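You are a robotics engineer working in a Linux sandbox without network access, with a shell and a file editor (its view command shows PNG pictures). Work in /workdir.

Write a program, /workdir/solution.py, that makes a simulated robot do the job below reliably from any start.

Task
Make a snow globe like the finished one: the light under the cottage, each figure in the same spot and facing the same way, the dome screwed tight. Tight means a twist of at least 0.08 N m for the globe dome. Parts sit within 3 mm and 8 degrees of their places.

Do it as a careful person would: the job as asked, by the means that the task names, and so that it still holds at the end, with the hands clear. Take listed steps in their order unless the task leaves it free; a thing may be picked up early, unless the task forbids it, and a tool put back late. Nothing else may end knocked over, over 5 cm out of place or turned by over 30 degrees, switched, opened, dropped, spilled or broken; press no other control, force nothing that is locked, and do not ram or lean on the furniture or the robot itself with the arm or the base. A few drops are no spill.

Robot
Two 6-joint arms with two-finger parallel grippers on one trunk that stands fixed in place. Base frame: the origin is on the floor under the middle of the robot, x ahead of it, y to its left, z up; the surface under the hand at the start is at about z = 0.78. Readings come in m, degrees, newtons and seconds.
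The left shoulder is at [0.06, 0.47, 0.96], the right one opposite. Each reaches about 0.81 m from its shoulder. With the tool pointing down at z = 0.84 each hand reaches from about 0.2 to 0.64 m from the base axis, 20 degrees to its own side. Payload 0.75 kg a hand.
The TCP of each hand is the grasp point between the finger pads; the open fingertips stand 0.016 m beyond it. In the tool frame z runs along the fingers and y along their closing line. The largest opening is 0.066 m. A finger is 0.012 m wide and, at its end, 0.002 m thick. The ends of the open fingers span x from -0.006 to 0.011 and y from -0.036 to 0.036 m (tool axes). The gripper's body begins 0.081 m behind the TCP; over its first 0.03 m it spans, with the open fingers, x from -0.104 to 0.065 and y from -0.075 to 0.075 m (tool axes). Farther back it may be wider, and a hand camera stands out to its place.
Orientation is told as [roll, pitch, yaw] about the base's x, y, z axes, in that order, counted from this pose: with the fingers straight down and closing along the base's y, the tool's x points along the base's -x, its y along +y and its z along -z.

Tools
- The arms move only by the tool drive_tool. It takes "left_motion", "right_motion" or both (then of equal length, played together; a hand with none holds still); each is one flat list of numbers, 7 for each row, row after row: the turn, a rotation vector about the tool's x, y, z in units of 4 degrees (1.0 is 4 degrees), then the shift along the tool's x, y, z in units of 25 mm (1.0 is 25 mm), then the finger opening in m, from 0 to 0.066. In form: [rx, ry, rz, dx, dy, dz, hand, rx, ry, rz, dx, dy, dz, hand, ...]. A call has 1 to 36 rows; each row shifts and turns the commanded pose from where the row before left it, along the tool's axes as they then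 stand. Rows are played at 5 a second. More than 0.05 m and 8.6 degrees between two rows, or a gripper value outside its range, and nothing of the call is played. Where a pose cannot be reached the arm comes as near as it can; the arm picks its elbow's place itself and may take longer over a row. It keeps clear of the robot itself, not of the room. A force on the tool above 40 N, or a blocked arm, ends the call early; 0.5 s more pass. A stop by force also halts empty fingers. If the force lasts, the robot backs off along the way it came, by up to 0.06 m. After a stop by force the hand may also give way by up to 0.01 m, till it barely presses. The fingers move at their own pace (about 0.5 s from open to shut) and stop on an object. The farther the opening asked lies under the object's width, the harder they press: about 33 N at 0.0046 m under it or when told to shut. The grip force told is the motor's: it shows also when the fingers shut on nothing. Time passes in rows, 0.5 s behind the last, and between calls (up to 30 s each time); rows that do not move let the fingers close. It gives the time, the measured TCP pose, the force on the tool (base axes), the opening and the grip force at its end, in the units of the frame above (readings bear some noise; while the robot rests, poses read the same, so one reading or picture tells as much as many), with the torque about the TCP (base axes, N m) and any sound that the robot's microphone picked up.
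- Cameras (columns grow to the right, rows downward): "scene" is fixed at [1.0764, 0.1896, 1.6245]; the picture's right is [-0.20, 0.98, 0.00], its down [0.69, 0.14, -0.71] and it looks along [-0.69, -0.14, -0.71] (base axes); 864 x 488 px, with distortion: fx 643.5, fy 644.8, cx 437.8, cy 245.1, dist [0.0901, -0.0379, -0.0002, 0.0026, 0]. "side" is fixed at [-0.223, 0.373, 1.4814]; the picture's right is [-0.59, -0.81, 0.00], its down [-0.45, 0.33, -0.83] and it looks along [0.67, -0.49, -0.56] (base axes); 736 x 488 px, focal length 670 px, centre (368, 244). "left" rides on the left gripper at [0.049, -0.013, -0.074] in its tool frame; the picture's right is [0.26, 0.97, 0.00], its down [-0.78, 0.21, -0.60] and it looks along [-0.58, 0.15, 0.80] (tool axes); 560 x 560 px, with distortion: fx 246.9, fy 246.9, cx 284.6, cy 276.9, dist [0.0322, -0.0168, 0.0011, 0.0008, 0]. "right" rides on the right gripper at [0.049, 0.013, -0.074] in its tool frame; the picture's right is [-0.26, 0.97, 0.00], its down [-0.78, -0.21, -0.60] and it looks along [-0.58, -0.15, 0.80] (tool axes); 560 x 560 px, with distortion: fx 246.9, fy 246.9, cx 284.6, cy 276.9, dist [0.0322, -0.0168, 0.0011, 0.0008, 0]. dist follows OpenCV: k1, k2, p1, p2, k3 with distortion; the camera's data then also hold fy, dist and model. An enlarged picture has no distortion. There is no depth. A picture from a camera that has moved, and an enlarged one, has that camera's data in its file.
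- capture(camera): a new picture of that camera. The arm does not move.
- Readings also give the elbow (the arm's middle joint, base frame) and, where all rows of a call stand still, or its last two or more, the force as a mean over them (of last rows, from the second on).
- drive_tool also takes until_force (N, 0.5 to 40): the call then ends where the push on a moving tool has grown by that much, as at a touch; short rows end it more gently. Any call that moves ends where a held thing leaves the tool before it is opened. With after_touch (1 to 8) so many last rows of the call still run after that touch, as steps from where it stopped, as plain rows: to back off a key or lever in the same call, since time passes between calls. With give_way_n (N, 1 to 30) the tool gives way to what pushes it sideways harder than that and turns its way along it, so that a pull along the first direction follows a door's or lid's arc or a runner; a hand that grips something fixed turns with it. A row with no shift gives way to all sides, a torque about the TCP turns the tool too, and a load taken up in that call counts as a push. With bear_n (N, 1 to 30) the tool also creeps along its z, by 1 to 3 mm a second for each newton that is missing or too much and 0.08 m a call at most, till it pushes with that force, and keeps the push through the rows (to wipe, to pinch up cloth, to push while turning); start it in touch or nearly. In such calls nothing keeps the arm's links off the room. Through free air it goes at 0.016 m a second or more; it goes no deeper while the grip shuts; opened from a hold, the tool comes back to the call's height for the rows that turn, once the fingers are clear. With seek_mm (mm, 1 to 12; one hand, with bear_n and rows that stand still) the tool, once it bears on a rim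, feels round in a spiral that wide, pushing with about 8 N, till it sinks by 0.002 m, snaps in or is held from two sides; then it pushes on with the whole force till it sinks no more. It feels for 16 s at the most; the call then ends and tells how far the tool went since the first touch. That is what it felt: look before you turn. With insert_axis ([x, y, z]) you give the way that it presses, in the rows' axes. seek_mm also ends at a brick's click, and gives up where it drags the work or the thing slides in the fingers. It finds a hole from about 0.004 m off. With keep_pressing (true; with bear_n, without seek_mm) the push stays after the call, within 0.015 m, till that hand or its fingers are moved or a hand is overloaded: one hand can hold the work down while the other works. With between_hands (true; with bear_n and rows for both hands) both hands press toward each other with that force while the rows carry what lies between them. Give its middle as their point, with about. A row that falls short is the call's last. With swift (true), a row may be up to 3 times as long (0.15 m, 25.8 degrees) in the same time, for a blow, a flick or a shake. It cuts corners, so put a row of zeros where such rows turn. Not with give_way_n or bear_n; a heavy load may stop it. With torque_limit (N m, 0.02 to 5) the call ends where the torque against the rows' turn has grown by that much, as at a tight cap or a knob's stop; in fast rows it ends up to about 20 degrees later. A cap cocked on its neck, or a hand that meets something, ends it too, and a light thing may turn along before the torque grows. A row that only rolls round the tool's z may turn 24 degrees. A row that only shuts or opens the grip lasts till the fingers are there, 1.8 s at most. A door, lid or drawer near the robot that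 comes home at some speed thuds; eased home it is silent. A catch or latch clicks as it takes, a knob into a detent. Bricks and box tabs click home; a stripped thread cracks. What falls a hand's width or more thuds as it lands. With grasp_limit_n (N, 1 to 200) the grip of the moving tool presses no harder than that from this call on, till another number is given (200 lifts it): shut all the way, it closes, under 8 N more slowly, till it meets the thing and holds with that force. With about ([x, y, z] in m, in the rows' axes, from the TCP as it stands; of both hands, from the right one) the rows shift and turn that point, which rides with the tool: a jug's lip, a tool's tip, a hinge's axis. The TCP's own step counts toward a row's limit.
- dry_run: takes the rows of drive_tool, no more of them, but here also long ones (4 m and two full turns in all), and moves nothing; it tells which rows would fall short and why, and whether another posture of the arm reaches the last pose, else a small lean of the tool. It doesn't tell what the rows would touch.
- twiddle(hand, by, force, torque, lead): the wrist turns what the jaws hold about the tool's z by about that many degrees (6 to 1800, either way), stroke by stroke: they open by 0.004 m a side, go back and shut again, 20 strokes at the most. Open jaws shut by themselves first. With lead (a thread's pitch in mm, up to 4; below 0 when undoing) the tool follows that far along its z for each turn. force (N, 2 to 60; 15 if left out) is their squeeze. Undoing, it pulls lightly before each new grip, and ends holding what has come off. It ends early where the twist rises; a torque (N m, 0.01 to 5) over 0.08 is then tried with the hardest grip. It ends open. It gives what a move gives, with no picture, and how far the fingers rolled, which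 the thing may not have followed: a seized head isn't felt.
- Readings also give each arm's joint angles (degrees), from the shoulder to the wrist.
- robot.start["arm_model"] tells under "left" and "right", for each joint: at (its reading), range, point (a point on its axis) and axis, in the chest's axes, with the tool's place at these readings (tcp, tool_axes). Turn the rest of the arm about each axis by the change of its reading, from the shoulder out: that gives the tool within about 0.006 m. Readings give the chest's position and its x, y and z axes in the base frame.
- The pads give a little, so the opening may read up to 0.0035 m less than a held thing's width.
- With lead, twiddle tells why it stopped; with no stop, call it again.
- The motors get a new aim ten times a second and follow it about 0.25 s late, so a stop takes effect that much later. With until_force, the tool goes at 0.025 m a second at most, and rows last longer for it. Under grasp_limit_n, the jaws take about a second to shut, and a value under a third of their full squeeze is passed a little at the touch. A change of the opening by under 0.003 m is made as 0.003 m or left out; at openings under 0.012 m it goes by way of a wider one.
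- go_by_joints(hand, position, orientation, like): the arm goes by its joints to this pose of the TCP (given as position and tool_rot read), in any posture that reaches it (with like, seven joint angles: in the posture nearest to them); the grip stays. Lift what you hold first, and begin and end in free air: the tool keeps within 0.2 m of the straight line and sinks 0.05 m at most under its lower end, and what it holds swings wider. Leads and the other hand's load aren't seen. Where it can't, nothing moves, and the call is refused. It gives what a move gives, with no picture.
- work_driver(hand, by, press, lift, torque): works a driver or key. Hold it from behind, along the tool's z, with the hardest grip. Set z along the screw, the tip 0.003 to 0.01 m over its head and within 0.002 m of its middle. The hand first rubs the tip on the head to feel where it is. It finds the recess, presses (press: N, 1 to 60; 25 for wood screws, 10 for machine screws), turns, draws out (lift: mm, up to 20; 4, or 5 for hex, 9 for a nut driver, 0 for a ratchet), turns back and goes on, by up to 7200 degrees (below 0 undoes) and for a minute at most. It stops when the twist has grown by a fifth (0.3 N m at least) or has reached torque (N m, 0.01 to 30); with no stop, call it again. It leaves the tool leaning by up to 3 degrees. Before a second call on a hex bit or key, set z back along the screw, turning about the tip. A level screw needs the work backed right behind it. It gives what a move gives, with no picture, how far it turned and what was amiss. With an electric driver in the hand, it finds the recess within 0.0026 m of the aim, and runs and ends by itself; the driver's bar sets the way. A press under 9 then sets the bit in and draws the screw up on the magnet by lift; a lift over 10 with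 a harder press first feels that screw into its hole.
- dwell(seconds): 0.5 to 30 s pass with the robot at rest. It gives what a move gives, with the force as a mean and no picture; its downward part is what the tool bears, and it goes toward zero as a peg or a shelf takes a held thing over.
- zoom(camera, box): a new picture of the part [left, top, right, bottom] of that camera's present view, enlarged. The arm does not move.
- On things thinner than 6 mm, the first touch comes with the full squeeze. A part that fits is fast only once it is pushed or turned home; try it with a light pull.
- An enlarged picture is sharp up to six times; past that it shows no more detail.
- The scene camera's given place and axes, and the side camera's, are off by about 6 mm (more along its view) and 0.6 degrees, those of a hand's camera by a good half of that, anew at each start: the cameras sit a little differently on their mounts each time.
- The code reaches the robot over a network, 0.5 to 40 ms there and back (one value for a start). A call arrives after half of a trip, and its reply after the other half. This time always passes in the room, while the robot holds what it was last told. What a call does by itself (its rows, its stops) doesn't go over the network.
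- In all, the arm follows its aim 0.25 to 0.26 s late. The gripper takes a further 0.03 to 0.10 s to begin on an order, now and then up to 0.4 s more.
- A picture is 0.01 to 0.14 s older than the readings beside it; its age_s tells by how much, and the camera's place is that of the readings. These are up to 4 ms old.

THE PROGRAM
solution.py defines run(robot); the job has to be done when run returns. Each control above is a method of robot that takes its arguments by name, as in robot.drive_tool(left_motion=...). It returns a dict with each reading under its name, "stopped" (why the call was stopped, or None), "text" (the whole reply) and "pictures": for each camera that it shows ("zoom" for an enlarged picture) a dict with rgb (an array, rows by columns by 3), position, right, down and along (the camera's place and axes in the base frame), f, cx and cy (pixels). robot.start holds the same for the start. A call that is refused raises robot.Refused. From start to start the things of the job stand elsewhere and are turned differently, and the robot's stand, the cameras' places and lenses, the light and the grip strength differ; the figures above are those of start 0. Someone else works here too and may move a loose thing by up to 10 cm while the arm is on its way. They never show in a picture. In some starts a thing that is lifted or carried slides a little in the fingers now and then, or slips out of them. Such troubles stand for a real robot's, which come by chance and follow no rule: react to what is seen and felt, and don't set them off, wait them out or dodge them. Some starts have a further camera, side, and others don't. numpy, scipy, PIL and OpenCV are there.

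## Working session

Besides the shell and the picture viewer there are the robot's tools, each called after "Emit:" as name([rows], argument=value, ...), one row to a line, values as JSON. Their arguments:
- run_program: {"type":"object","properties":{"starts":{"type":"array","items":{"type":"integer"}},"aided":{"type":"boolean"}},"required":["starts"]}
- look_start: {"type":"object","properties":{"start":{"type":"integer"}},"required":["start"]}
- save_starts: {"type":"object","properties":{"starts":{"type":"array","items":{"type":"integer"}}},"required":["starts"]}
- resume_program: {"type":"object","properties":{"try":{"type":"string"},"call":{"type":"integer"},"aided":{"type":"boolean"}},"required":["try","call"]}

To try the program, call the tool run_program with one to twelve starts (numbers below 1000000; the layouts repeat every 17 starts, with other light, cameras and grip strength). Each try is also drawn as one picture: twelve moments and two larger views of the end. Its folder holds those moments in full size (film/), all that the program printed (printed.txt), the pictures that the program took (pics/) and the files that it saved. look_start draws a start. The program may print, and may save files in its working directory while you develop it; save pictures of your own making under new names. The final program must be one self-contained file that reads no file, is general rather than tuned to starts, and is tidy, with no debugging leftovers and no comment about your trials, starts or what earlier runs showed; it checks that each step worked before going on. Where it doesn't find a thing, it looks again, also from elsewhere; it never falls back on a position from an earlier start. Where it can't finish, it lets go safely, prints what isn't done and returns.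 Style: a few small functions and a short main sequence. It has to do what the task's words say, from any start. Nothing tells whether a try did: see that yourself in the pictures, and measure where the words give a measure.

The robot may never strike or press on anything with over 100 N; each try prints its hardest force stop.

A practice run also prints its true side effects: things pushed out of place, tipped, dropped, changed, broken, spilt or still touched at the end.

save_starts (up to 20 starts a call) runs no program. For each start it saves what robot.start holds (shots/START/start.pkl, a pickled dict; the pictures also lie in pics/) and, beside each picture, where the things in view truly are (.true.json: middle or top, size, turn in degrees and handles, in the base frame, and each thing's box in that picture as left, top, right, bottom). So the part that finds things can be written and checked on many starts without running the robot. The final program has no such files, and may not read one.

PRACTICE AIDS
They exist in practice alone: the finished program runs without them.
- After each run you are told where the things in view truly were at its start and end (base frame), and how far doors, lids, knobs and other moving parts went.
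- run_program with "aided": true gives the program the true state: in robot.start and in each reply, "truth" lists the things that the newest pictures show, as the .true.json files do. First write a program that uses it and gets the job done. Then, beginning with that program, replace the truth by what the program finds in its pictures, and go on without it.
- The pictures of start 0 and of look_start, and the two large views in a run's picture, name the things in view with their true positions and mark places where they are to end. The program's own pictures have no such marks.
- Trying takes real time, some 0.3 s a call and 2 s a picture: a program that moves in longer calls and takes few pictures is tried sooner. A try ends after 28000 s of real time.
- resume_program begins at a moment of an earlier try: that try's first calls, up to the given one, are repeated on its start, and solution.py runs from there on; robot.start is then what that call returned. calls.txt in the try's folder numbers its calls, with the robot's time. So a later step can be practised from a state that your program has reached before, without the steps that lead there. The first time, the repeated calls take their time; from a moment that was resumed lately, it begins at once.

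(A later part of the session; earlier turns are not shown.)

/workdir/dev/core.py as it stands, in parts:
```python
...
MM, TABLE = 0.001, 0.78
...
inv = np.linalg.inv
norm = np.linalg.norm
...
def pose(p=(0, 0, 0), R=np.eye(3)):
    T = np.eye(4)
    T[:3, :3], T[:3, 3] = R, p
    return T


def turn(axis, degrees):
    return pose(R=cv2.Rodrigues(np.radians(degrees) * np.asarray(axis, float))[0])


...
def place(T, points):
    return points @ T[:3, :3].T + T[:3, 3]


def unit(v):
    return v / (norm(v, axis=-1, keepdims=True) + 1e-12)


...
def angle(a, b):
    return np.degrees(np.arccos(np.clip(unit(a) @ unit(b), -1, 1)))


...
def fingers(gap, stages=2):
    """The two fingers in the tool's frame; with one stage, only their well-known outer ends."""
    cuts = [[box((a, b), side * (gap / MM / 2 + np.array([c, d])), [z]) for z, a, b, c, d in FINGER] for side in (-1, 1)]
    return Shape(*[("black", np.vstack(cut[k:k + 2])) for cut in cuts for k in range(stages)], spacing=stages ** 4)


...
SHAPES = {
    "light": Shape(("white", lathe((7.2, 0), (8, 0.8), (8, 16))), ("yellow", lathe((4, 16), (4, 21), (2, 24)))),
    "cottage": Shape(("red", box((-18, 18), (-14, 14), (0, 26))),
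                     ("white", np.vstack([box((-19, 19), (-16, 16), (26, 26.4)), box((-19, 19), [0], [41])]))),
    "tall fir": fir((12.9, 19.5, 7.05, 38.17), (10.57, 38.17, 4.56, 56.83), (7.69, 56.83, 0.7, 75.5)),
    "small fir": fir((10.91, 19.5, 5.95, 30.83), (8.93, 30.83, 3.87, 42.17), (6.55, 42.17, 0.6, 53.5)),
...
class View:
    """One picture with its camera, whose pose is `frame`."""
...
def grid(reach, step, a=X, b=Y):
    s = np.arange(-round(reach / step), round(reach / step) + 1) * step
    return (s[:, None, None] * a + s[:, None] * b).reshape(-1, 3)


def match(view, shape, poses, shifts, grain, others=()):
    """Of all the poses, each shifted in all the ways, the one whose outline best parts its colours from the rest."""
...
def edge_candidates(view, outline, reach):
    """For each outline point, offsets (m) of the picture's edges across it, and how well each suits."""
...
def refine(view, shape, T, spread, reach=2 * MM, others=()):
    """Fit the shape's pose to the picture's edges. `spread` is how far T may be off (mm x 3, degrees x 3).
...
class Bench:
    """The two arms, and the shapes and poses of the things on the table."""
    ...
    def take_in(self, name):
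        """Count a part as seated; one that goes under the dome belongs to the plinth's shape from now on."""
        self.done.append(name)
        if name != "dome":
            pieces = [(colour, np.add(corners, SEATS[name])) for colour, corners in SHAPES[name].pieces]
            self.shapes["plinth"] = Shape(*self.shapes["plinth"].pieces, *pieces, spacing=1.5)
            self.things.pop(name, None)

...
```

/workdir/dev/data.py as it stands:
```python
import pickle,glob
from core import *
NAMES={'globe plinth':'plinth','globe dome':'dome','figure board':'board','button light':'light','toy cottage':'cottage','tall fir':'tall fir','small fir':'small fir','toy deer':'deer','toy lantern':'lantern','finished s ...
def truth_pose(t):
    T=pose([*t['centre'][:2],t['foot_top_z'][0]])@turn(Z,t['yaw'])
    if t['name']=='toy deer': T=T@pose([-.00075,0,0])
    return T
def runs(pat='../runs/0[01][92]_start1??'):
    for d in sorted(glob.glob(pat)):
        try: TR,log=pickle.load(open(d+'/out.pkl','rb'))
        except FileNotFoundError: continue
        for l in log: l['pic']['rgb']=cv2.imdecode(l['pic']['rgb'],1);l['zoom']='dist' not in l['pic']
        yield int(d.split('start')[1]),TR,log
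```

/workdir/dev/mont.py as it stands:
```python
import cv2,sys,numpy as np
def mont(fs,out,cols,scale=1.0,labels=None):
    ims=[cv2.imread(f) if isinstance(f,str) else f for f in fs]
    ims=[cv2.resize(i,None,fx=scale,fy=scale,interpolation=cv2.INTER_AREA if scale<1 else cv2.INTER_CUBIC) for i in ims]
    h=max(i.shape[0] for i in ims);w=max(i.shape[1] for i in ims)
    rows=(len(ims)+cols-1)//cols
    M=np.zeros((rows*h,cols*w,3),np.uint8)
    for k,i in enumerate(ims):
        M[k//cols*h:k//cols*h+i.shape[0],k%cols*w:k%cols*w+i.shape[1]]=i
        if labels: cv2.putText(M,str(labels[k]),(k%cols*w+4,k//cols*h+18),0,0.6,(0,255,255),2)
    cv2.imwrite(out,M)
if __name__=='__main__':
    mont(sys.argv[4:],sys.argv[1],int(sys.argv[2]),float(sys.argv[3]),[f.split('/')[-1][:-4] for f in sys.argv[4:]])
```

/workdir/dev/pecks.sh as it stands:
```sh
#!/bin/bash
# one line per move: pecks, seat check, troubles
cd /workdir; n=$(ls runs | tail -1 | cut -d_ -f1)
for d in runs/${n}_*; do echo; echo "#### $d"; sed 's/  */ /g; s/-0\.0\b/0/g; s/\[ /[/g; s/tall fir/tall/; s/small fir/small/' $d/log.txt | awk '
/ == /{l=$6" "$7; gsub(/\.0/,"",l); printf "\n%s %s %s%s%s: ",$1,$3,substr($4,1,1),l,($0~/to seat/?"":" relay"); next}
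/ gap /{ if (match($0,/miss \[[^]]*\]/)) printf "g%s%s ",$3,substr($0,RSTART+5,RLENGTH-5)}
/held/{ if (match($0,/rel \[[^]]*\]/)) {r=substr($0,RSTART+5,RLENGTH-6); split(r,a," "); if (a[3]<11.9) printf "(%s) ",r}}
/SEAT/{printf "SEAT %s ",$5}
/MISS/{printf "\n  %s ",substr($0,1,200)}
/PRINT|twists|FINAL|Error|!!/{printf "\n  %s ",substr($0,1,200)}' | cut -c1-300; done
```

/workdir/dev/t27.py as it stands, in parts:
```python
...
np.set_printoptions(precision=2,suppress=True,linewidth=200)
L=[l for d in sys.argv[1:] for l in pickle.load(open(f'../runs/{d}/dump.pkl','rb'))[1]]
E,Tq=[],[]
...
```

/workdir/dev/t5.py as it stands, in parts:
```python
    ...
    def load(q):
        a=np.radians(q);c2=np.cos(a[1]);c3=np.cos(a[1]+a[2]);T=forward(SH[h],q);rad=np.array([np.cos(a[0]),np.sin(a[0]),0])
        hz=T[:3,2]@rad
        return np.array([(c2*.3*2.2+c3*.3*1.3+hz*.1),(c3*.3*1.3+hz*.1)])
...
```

```bash
cd /workdir; dev/pecks.sh
```

```text
#### runs/041_start204

9 light r[10 10]: 
   51 PRINT Trying again: the light is not where it was 
56 light r[-10 -10]: g14.6[0.9 -2.2 -0.3] (-1.1 2.9 6.4) (-0.7 -0.5 3.8) (-1.3 0.1 2.7) SEAT 0.19 
   133 PRINT Trying again: the light is not seen in its place 
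   148 SURVEY v27 lig MISS33 | lig 45 0.385,-0.259,8 tilt90 
   148 PRINT Trying again: neither hand has a way to bring the light to its place 
   163 SURVEY v29 lig MISS34 | lig 46 0.385,-0.261,8 tilt90 
   163 PRINT Trying again: neither hand has a way to bring the light to its place 
   178 SURVEY v31 lig MISS39 | lig 45 0.385,-0.260,8 tilt90 
   178 PRINT Trying again: neither hand has a way to bring the light to its place 
   193 SURVEY v33 lig MISS35 | lig 45 0.386,-0.260,8 tilt90 
   193 PRINT Trying again: neither hand has a way to bring the light to its place 
   208 SURVEY v35 lig MISS36 | lig 50 0.382,-0.270,8 tilt90 
   208 PRINT Trying again: neither hand has a way to bring the light to its place 
216 light r[40 -50]: 
   230 PRINT Trying again: the light is not where it was 
   243 SURVEY v39 lig MISS35 | lig 49 0.382,-0.271,8 tilt90 
   243 PRINT Trying again: neither hand has a way to bring the light to its place 
251 light r[40 -50]: 
   264 PRINT Trying again: the light is not where it was 
   269 PRINT Not done: light, cottage, deer, small, lantern, tall, dome, screwing 
   269 FINAL lig BAD [-2.2 0.3 0] yaw 83 tilt 56 cot BAD [-120.0 -118.8 -32.5] yaw 109 tilt 0 tal BAD [54.7 140.9 -26.3] yaw -33 tilt 0 sma BAD [-196.9 288.1 -26.2] yaw 88 tilt 0 dee BAD [-171.6 175.8 - 

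#### runs/041_start207

9 light r[20 20]: g14.9[0.2 0.1 -1.1] (0.4 -0.6 2.6) (0.3 -0.5 2.5) SEAT 0.55 
94 cottage l[11 10] relay: g36.0[-1.2 0.7 -2.2] 
166 cottage r[30 30]: g36.0[-0.3 -0.2 -1.8] (-1.1 0.7 9.8) (-0.1 0 -0.4) (-0.1 -0.1 -0.4) SEAT 0.80 
244 deer r[10 10]: g7.6[0.7 -1.5 -0.3] (-0.1 -0.7 9.7) (-0.3 -0.2 1.3) SEAT 0.73 
318 small r[10 10]: g20.8[0.2 0.8 -0.6] (0.4 0.1 2.6) (-0.2 -0.1 0.5) SEAT 0.77 
375 lantern r[30 30]: g12.5[0.8 0.2 -0.8] (-0.4 -0.6 1.8) (-0.8 -0.4 -0.1) SEAT 0.74 
445 tall l[10 10] relay: g24.8[-0.3 -0.1 0.2] 
487 tall r[30 30]: g24.8[-0.4 0.5 1.0] (-1.6 -0.9 9.3) (-0.5 -2.4 9.4) (-1.6 1.2 9.3) (0.2 0.6 2.8) (0.4 0.4 0) SEAT 0.82 
594 dome r[10 10]: g24.8[-0.3 0.1 1.3] (-2.0 2.4 10.8) (0.4 0.1 7.2) (0.3 0.1 6.9) SEAT 0.51 g24.4[0.5 -0.9 -1.0] 
   716 twists 3 2 12 9 6 8 -1 5 5 6 10 3 13 11 10 10 8 8 10 7 6 3 7 2 5 False Fz 18.6 dome 0.878 pl -177.0 [0.368, -0.177] g24.4[1.8 -0.7 1.0] 
   771 twists 2 4 5 10 10 13 6 11 11 10 16 6 6 7 11 8 4 7 10 19 45 True Fz 18.6 dome 0.876 pl 178.0 [0.371, -0.179] g24.4[0.4 -0.2 0] 
   802 twists 41 True Fz 18.2 dome 0.876 pl 178.0 [0.371, -0.179] 
   810 twists height 1.2 
   817 PRINT The snow globe is finished. 
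   817 FINAL lig ok cot ok tal ok sma ok dee ok lan ok dom ok plinth [0.371, -0.179] 178.0 

#### runs/041_start208

9 light r[10 10]: g14.8[-0.3 0.6 -1.0] (1.0 1.2 2.5) (0.6 1.0 2.5) SEAT 0.78 
94 cottage r[41 40]: g36.7[0.4 -0.5 1.2] (-0.4 0.2 10.6) (-0.1 -1.1 3.0) (0 -1.0 2.0) SEAT 0.44 
156 deer r[10 10]: g7.6[-1.4 0.4 1.0] (0.8 -0.4 4.1) (0.1 0 1.2) SEAT 0.57 
220 small r[10 10]: g20.9[0.6 -0.1 1.4] (0.3 -1.7 8.9) (-0.7 0.9 8.3) (0.8 -0.3 2.4) SEAT 0.80 
293 lantern r[20 20]: g12.6[-0.1 0.8 1.0] (1.7 -0.3 8.8) (-0.1 0.1 2.7) (-0.1 0.4 -0.6) SEAT 0.81 
374 tall r[10 10]: g24.8[-0.5 0.1 -0.5] (-1.2 1.2 9.4) (0.3 0.3 2.6) (0.3 0.3 0.2) SEAT 0.69 
446 dome r[9 10]: g24.8[-0.4 0.6 0.5] (3.3 1.7 10.6) (-0.6 -0.3 9.1) (0.2 -0.2 8.0) 
   516 PRINT Trying again: the plinth is not where it was 
520 dome r[10 10]: g24.8[-0.2 0.2 -0.2] (3.5 1.7 8.7) (0.0 -0.4 7.4) SEAT 0.47 g24.5[0.0 1.3 0.8] 
   652 twists 8 3 4 5 4 3 2 2 1 1 0 1 3 4 -2 -2 2 1 7 2 2 -1 2 -1 -2 False Fz 24.3 dome 0.878 pl -93.0 [0.378, -0.179] g24.5[0.9 -0.3 0.9] 
   702 twists 2 8 2 4 5 7 7 4 7 1 8 3 2 2 1 4 2 8 8 25 56 True Fz 23.8 dome 0.876 pl -93.0 [0.378, -0.179] g24.5[0.8 -1.3 -0.7] 
   733 twists 61 True Fz 16.0 dome 0.876 pl -93.0 [0.378, -0.179] 
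   741 twists height 1.2 
   748 PRINT The snow globe is finished. 
   748 FINAL lig ok cot ok tal ok sma ok dee ok lan ok dom ok plinth [0.378, -0.179] -93.0 

#### runs/041_start219

9 light r[20 20]: g14.6[0.4 -0.3 -1.9] (-0.8 0.9 5.8) (-0.2 1.4 5.1) (0.3 0.7 1.7) (0.2 0.5 1.7) SEAT 0.73 
110 cottage l[-23 63] relay: g35.0[0 -0.4 -0.3] 
170 cottage l[-17 34] relay: g37.0[-0.7 0.5 0.1] 
230 cottage r[56 -30]: g37.0[0.3 0.5 1.0] (-0.2 0.8 9.9) (-0.9 0.7 1.5) (-1.3 0.5 1.2) SEAT 0.61 
   299 PRINT Trying again: the cottage does not sit in its place 
304 cottage r[9 11]: g37.0[-0.3 -0.8 0.6] (-1.0 -0.5 9.9) (-0.4 0.1 -0.7) (-0.4 0.0 -0.8) SEAT 0.86 
356 deer r[20 20]: g7.7[0.3 0 1.0] (-0.2 0.9 10.3) (-5.4 2.3 3.9) SEAT 0.71 
422 small r[10 10]: g20.4[-0.5 0.6 -0.6] (0.0 -0.7 3.7) (-0.1 -0.4 -0.2) SEAT 0.70 
475 lantern r[40 40]: g12.7[0.5 -0.2 0.3] (-0.1 -0.5 3.2) (-0.8 0.0 -0.2) SEAT 0.82 
537 tall l[30 30]: g24.7[0.5 -1.0 0.6] (-3.0 0.4 9.3) (-0.2 -0.7 8.0) (0.1 0.6 0) SEAT 0.81 
618 dome r[10 10]: g25.0[-0.7 0.2 0.2] (3.3 7.1 9.1) (-1.9 -4.0 9.7) (-0.6 2.7 9.2) (0.2 -0.3 7.1) (0.2 -0.3 7.0) SEAT 0.49 g24.2[0.8 0.2 0.8] 
   756 twists 1 4 6 5 8 6 8 2 9 6 8 8 3 3 8 6 0 5 3 8 2 5 4 3 6 False Fz 22.7 dome 0.878 pl -91.0 [0.384, -0.141] g24.2[0.4 -0.8 -0.3] 
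   802 twists 7 6 10 7 3 4 6 -1 4 12 4 4 6 2 3 1 -3 5 11 19 50 True Fz 18.3 dome 0.876 pl -93.0 [0.384, -0.142] g24.5[-0.1 0.5 0.3] 
   829 twists 52 True Fz 16.8 dome 0.876 pl -95.0 [0.385, -0.144] 
   837 twists height 1.0 
   845 PRINT The snow globe is finished. 
   845 FINAL lig ok cot ok tal ok sma ok dee ok lan ok dom ok plinth [0.385, -0.144] -95.0 
```

```bash
cd /workdir; d=runs/041_start204; sed 's/  */ /g; s/-0\.0\b/0/g; s/\[ /[/g' $d/log.txt | sed -n '2,32p' | cut -c1-230; python3 dev/mont.py dev/m1.png 5 0.65 $d/v01[3-9]* $d/v02[0-7]*
```

```text
 9 SURVEY v10 sam 53 0.421,-0.473,0 y0 | pli 68 0.515,-0.118,1 y-15 | dom 71 0.411,-0.302,0 | boa 84 0.411,0.070,1 y88 | cot 100 0.376,-0.178,0 y93 | tal 90 0.570,0.017,0 | sma 90 0.437,0.205,0 | lan 72 0.446,0.122,6 | dee 78 0.37
 9 == light right lean [10.0 10.0] w 0.016 from [0.39, -0.103, 0.78] to seat 0.0s
 36 fingers [0.4 0.8 -1.1] 0.60 [0.4 0.9 -1.1] 0.61 [0.4 0.9 -0.9] 0.68 rival 0.57
 36 v11 plinth 0.77 shift [1.1 30.0] [0.0 0.0 0.6 -0.3 0.4 -1.3]
 36 v12 plinth 0.70 shift [0.2 2.6] [0.0 0.0 -1.2 0.1 -0.3 -0.3]
 36 prepared right cam [-0.4 -0.9 1.1] off [-0.2 0.3 0.1 -4.2 -1.7 -0.3] sh [1.4 32.6 0.0]
 41 v13 light 0.86 shift [0.9 -3.4] [0.0 0.0 0.4 0.2 -0.7 -7.4]
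 47 v14 light 0.03 shift [0.0 0.0] [-2.5 -1.5 -0.1 0 0.0 -0.2]
 51 PRINT Trying again: the light is not where it was
 51 CP 36 survey
 56 SURVEY v15 lig 60 0.429,-0.188,0
 56 == light right lean [-10.0 -10.0] w 0.016 from [0.429, -0.188, 0.78] to seat 0.0s
 62 v16 light 0.98 shift [2.5 2.2] [0.0 0.0 1.2 -0.1 -0.6 3.8]
 68 v17 light 0.87 shift [1.1 -0.7] [0.0 0.0 -0.5 0.1 -0.1 0.5]
 80 gap 14.6 F 18.5 miss [0.9 -2.2 -0.3] trim [-0.5 0.4 2.1]
 93 v18 plinth 0.76 shift [-4.5 -3.0] held 0.55 moved 2.6,0.4 rel [-3.0 0.1 80.4] tilt [0.8 -0.5] Fz -0.9 miss [0.9 -2.2 -0.3] then [86.8 91.0 104.7]
 96 v19 plinth 0.70 shift [1.3 -1.3] held 0.56 moved 0.3,0.3 rel [-0.5 -0.4 44.0] tilt [-0.1 0.3] Fz 6.2 miss [-1.1 0.2 -0.8] then [0.0 0.0 0.0]
 99 v20 plinth 0.64 shift [0.8 0.6] held 0.69 moved 0.3,0.2 rel [0.7 -1.0 12.7] tilt [-0.2 1.1] Fz 5.7 miss [0.4 -1.0 0.1] then [0.0 0.0 0.0]
 110 v21 plinth 0.65 shift [0.1 0.5] held 0.56 moved 0.7,0.4 rel [-1.1 2.9 6.4] tilt [0.7 -0.1] Fz 9.4 miss [-1.3 1.7 -0.3] then [1.2 0.9 -3.0]
 121 v22 plinth 0.65 shift [0.6 0.8] held 0.61 moved 5.4,9.4 rel [-0.7 -0.5 3.8] tilt [8.7 2.8] Fz 10.0 miss [1.0 -1.2 1.0] then [1.5 1.3 -3.6]
 123 v23 plinth 0.64 shift [-0.1 0.4] held 0.49 moved 1.8,5.1 rel [-1.3 0.1 2.7] tilt [12.5 5.7] Fz 12.4 miss [1.0 -1.2 1.0] then [3.0 2.8 -3.4]
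 128 before letting go TRUE rel [3.5 1.9 7.0] yaw 61 tilt 2 pl [0.499, -0.135] -16.0
 128 after TRUE rel [-2.2 0.3 0] yaw 83 tilt 56 pl [0.499, -0.135] -16.0
 129 v24 plinth 0.73 shift [0.3 0.0] [0.0 0.0 0.2 -0.5 0.2 0]
 129 v25 SEAT light 0.19 [-0.3 0.4 0.7] tilt 1.0 yaw 0.2
 133 PRINT Trying again: the light is not seen in its place
 133 CP 83 survey
 148 SURVEY v27 lig MISS33 | lig 45 0.385,-0.259,8 tilt90
 148 PRINT Trying again: neither hand has a way to bring the light to its place
 148 CP 98 survey
 163 SURVEY v29 lig MISS34 | lig 46 0.385,-0.261,8 tilt90
```

View /workdir/dev/m1.png

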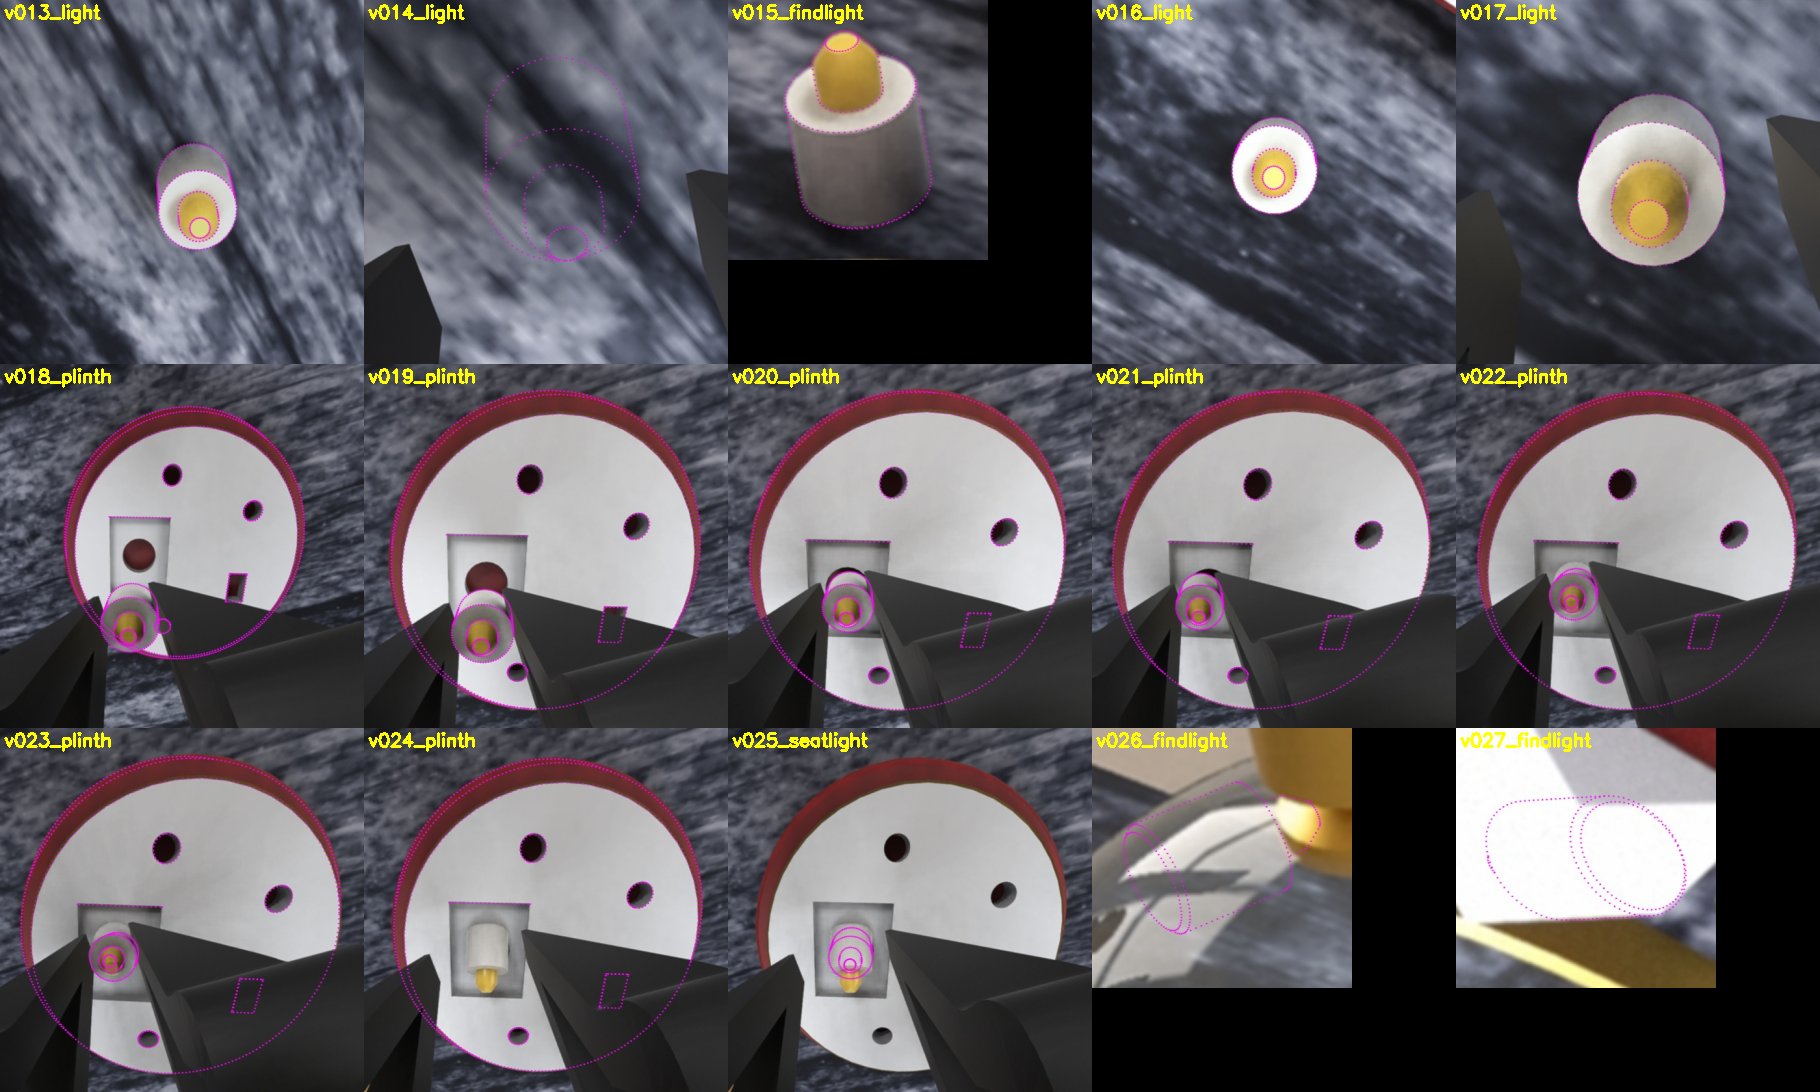

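```bash
cd /workdir; f(){ sed 's/  */ /g; s/-0\.0\b/0/g; s/\[ /[/g' $1/log.txt | grep -B$3 "$2" | cut -c1-200; }; f runs/041_start208 "PRINT Trying" 5; f runs/041_start219 "PRINT Trying" 6;  f runs/041_start219 "SEAT deer" 5
cd dev; cat > t25.py <<'E'
import pickle,sys,types
from core import *
import core
from data import NAMES,truth_pose
np.set_printoptions(precision=1,suppress=True,linewidth=200,floatmode='fixed')
def support(view, shape, T, others):
    outline = shape.outline(T, view.eye, others)
    if len(outline[0])<3: return 0
    offsets, weight, pixel = edge_candidates(view, outline, 0)
    return (weight * (abs(offsets) < pixel + 0.15 * MM)).max(1) @ norm(np.cross(outline[2], unit(outline[0] - view.eye)), axis=1)
def hold(arm,view,others,mode):
    shape, tool = SHAPES[arm.load], arm.tool
    T, pad = tool @ arm.held, tool @ pose(np.array([3, 0, 11]) * MM)
    poses = [pad @ turn(Y, a) @ inv(pad) @ T for a in range(-24, 25, 4)]
    slid = match(view, shape, poses, grid(10 * MM, MM, tool[:3, 0], tool[:3, 2]), MM, others)[1]
    ray = unit(place(T, shape.middle) - view.eye)
    moved = lambda U: norm(place(U, shape.corners) - place(T, shape.corners), axis=1).max()
    if mode<2:
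        starts = [pose(d * MM * ray) @ U for U in (T, slid) for d in (0, -3, 3)]
        fits = [refine(view, shape, U, (2, 2, 2, 3, 3, 3), 1.5 * MM, others) for U in starts]
    else:
        fits=[refine(view,shape,T,(.3,.3,.3,.5,.5,.5),.7*MM,others)]+[refine(view, shape, pose(d * MM * ray) @U, (2, 2, 2, 3, 3, 3), 1.5 * MM, others) for U in (T, slid) for d in (0, -3, 3)]
    if mode==0: found, share = max(fits, key=lambda fit: fit[1] - min(20 * moved(fit[0]), 0.12))
    else: found, share = max(fits, key=lambda fit: support(view,shape,fit[0],others)*(1-min(40*moved(fit[0]),.2)))
    arm.held = inv(tool) @ found
    return share
V=[0,1,2];E={}
for d in sys.argv[2:]:
    H=pickle.load(open(f'../runs/{d}/dump.pkl','rb'))[0];prev=None;chain={}
    for h in H:
        fresh=prev is None or prev['load']!=h['load'] or not np.allclose(prev.get('after',0),h['held']);prev=h
        if fresh: chain={}
        if h['plinth'] is None or not h['truth']: continue
        view=View({**h['pic'],'rgb':cv2.imdecode(h['png'],1)});view.frame=h['frame']
        b=types.SimpleNamespace(shapes=dict(SHAPES),things={},done=[])
        for n in h['seated']: Bench.take_in(b,n)
        others=[(fingers(h['gap']),h['tool']),(b.shapes['plinth'],h['plinth'])]
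        tr={NAMES[t['name']]:t for t in h['truth'] if t['name'] in NAMES}
        ok=h['load'] in tr and 'plinth' in tr
        if ok: true=place(inv(truth_pose(tr['plinth'])),np.array(tr[h['load']]['centre']))/MM
        o=[];bad=False
        for k in V:
            arm=types.SimpleNamespace(load=h['load'],tool=h['tool'],held=chain.get(k,h['held']))
            q=hold(arm,view,others,k);chain[k]=arm.held
            if not ok: continue
            T=inv(h['plinth'])@arm.tool@arm.held;e=np.r_[place(T,SHAPES[arm.load].middle)/MM-true,angle(T[:3,2],Z)-tr[h['load']]['tilt']]
            o.append(f"{e}");E.setdefault((h['load'],k),[]).append(e);bad|=norm(e[:3])>3 or abs(e[3])>3
        if bad: print(d[-3:],h['n'],h['load'],*o,flush=True)
pickle.dump(E,open(sys.argv[1],'wb'))
E
cat > t25b.py <<'E'
import pickle,numpy as np
np.set_printoptions(precision=1,suppress=True,linewidth=200,floatmode='fixed')
E={}
for f in('/tmp/E1','/tmp/E2'):
    for k,v in pickle.load(open(f,'rb')).items(): E.setdefault(k,[]).extend(v)
for n in sorted({k[0] for k in E}): print(n,len(E[n,0]),*[np.sqrt(np.mean(np.square(E[k]),0)) for k in sorted(E) if k[0]==n])
E
(timeout 570 python3 t25.py /tmp/E1 031_start104 031_start110 041_start204 041_start207 > /tmp/o1.txt &  timeout 570 python3 t25.py /tmp/E2 031_start118 041_start208 041_start219 > /tmp/o2.txt; wait); cat /tmp/o1.txt /tmp/o2.txt | sed 's/  */ /g; s/\[ /[/g'; python3 t25b.py
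```

```text
 502 v79 plinth 0.36 shift [0.4 1.1] held 0.46 moved 1.9,1.6 rel [-0.6 -0.3 9.1] tilt [-2.7 0.9] Fz 11.6 miss [0.5 0.1 0.4] then [0.7 0.7 -7.6]
 504 v80 plinth 0.34 shift [0 -0.3] held 0.45 moved 1.8,1.5 rel [0.2 -0.2 8.0] tilt [-1.2 0.8] Fz 17.1 miss [0.5 0.1 0.4] then [1.6 2.8 -8.4]
 510 before letting go TRUE rel [-5.1 1.7 9.5] yaw 4 tilt 3 pl [0.379, -0.179] -93.0
 510 after TRUE rel [0.0 0.0 6.5] yaw 3 tilt 0 pl [0.379, -0.179] -93.0
 512 v81 plinth 0.24 shift [0.0 0.0] [0.4 0.0 -1.2 1.6 -0.2 0]
 516 PRINT Trying again: the plinth is not where it was
 286 v38 plinth 0.72 shift [0.9 1.0] held 0.70 moved 0.4,0.1 rel [-0.9 0.7 1.5] tilt [-0.2 0.2] yaw 0 Fz 9.3 miss [0.2 0 0.7] then [0.6 0.5 -6.5]
 289 v39 plinth 0.72 shift [0.8 1.0] held 0.60 moved 0.6,0.7 rel [-1.3 0.5 1.2] tilt [-0.3 0.9] yaw 0 Fz 12.3 miss [0.2 0 0.7] then [1.0 1.1 -6.8]
 293 before letting go TRUE rel [-1.0 0.0 3.5] yaw 0 tilt 1 pl [0.384, -0.141] -90.0
 293 after TRUE rel [0.0 0.0 1.5] yaw -1 tilt 7 pl [0.384, -0.141] -90.0
 294 v40 plinth 0.62 shift [0.4 0.3] [0.0 0.0 0.0 0 -0.4 -0.1]
 294 v41 SEAT cottage 0.61 [-0.6 -0.7 -2.7] tilt 2.7 yaw -0.6
 299 PRINT Trying again: the cottage does not sit in its place
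 405 v58 plinth 0.70 shift [-0.7 -0.1] held 0.55 moved 1.3,3.3 rel [-0.2 0.9 10.3] tilt [-1.7 2.1] yaw 1.0 Fz 16.7 miss [1.3 -0.4 0.6] then [1.2 0.8 -2.2]
 408 v59 plinth 0.69 shift [-0.4 -0.7] held 0.50 moved 3.9,3.4 rel [-5.4 2.3 3.9] tilt [-0.7 0.7] yaw -2.3 Fz 20.3 miss [1.3 -0.4 0.6] then [0.4 3.8 -6.4]
 413 before letting go TRUE rel [-2.3 1.7 8.9] yaw 1 tilt 6 pl [0.383, -0.141] -91.0
 413 after TRUE rel [0.7 -0.2 -0.1] yaw 0 tilt 0 pl [0.383, -0.141] -91.0
 414 v60 plinth 0.67 shift [-0.4 -0.9] [0.0 0.0 -0.2 0.2 0 0.1]
 414 v61 SEAT deer 0.71 [1.3 0.1 1.8] tilt 1.9 yaw -1.9
110 42 deer [-0.1 1.0 -0.2 3.2] [-0.0 1.1 -0.0 0.9] [-0.0 1.1 -0.0 0.9]
110 45 deer [0.1 0.9 -0.6 4.4] [-0.3 0.7 -0.5 0.3] [-0.4 0.7 -0.3 0.3]
110 92 dome [0.9 -2.2 1.4 1.5] [0.1 -3.7 3.4 1.3] [0.1 -3.7 3.4 1.3]
110 93 dome [-2.1 -1.7 1.2 -0.7] [-3.4 0.4 -0.0 -1.6] [-3.5 0.5 -0.1 -1.6]
110 94 dome [-0.3 -1.9 -6.3 0.5] [-0.6 0.8 -1.7 1.7] [-1.3 0.9 -4.3 1.2]
204 22 light [-1.2 0.7 -3.8 8.3] [0.7 0.7 -0.4 0.6] [0.9 0.8 0.2 -0.5]
204 23 light [-2.1 -0.6 -4.5 11.5] [0.3 -0.3 -0.6 -0.1] [0.3 -0.3 -0.1 -1.0]
207 83 dome [2.9 2.1 -1.3 -1.6] [2.9 2.1 -1.3 -1.6] [2.8 2.1 -1.3 -1.6]
118 114 dome [-2.3 0.4 -0.7 0.8] [-1.4 -0.5 -3.8 0.7] [-1.4 -0.5 -3.8 0.7]
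208 78 dome [2.5 -1.6 -2.0 0.8] [2.5 -1.6 -2.0 0.8] [2.5 -1.6 -2.1 0.7]
208 80 dome [3.8 -0.9 -1.5 -1.6] [3.8 -0.9 -1.5 -1.6] [3.8 -0.8 -1.9 -1.6]
208 90 dome [6.1 -0.4 -3.8 1.1] [6.1 -2.2 -0.8 1.5] [6.9 -3.4 3.5 2.3]
219 35 cottage [1.8 -1.8 -2.2 0.0] [1.8 -1.8 -2.5 0.1] [1.8 -1.8 -2.5 0.1]
219 36 cottage [1.3 -0.7 -1.3 0.9] [1.7 -0.4 -2.6 0.8] [1.7 -0.4 -2.6 0.8]
219 56 deer [2.3 -1.7 1.9 -0.7] [2.2 -1.7 1.8 -0.7] [1.9 -1.6 1.4 -0.8]
219 57 deer [2.1 -0.5 2.3 -1.8] [2.1 -0.4 2.3 -1.7] [2.0 -0.4 2.2 -1.7]
219 59 deer [-0.2 -0.1 0.2 -0.6] [0.3 -0.3 0.8 -1.0] [-1.0 -0.1 -2.0 -4.3]
219 98 dome [2.9 1.7 -1.4 -1.5] [2.9 1.8 -1.4 -1.5] [3.1 1.4 -0.6 -1.3]
219 99 dome [0.5 -5.8 -3.0 1.4] [0.5 -5.8 -3.0 1.4] [0.5 -5.7 -3.3 1.4]
cottage 37 [0.6 0.7 1.1 0.7] [0.6 0.7 1.2 0.6] [0.6 0.7 1.2 0.6]
deer 29 [1.1 0.8 1.1 1.4] [1.0 0.9 1.0 0.7] [1.0 0.9 1.1 1.1]
dome 48 [1.6 1.5 1.5 0.7] [1.6 1.6 1.2 0.8] [1.7 1.6 1.5 0.8]
lantern 51 [0.7 0.8 0.6 0.6] [0.6 0.8 0.5 0.7] [0.6 0.8 0.5 0.7]
light 38 [0.7 0.6 1.1 2.4] [0.6 0.6 0.6 0.7] [0.6 0.5 0.4 0.8]
small fir 31 [0.6 0.6 0.5 0.6] [0.6 0.6 0.4 0.5] [0.6 0.6 0.4 0.6]
tall fir 40 [0.7 0.6 0.4 0.4] [0.7 0.6 0.4 0.4] [0.7 0.6 0.4 0.4]
```

```bash
cd /workdir; python3 dev/mont.py dev/m1.png 3 1.0 runs/041_start208/v078* runs/041_start208/v080* runs/041_start208/v090* runs/041_start219/v098* runs/041_start219/v099* runs/041_start219/v059*
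```

```text
(no output)
```

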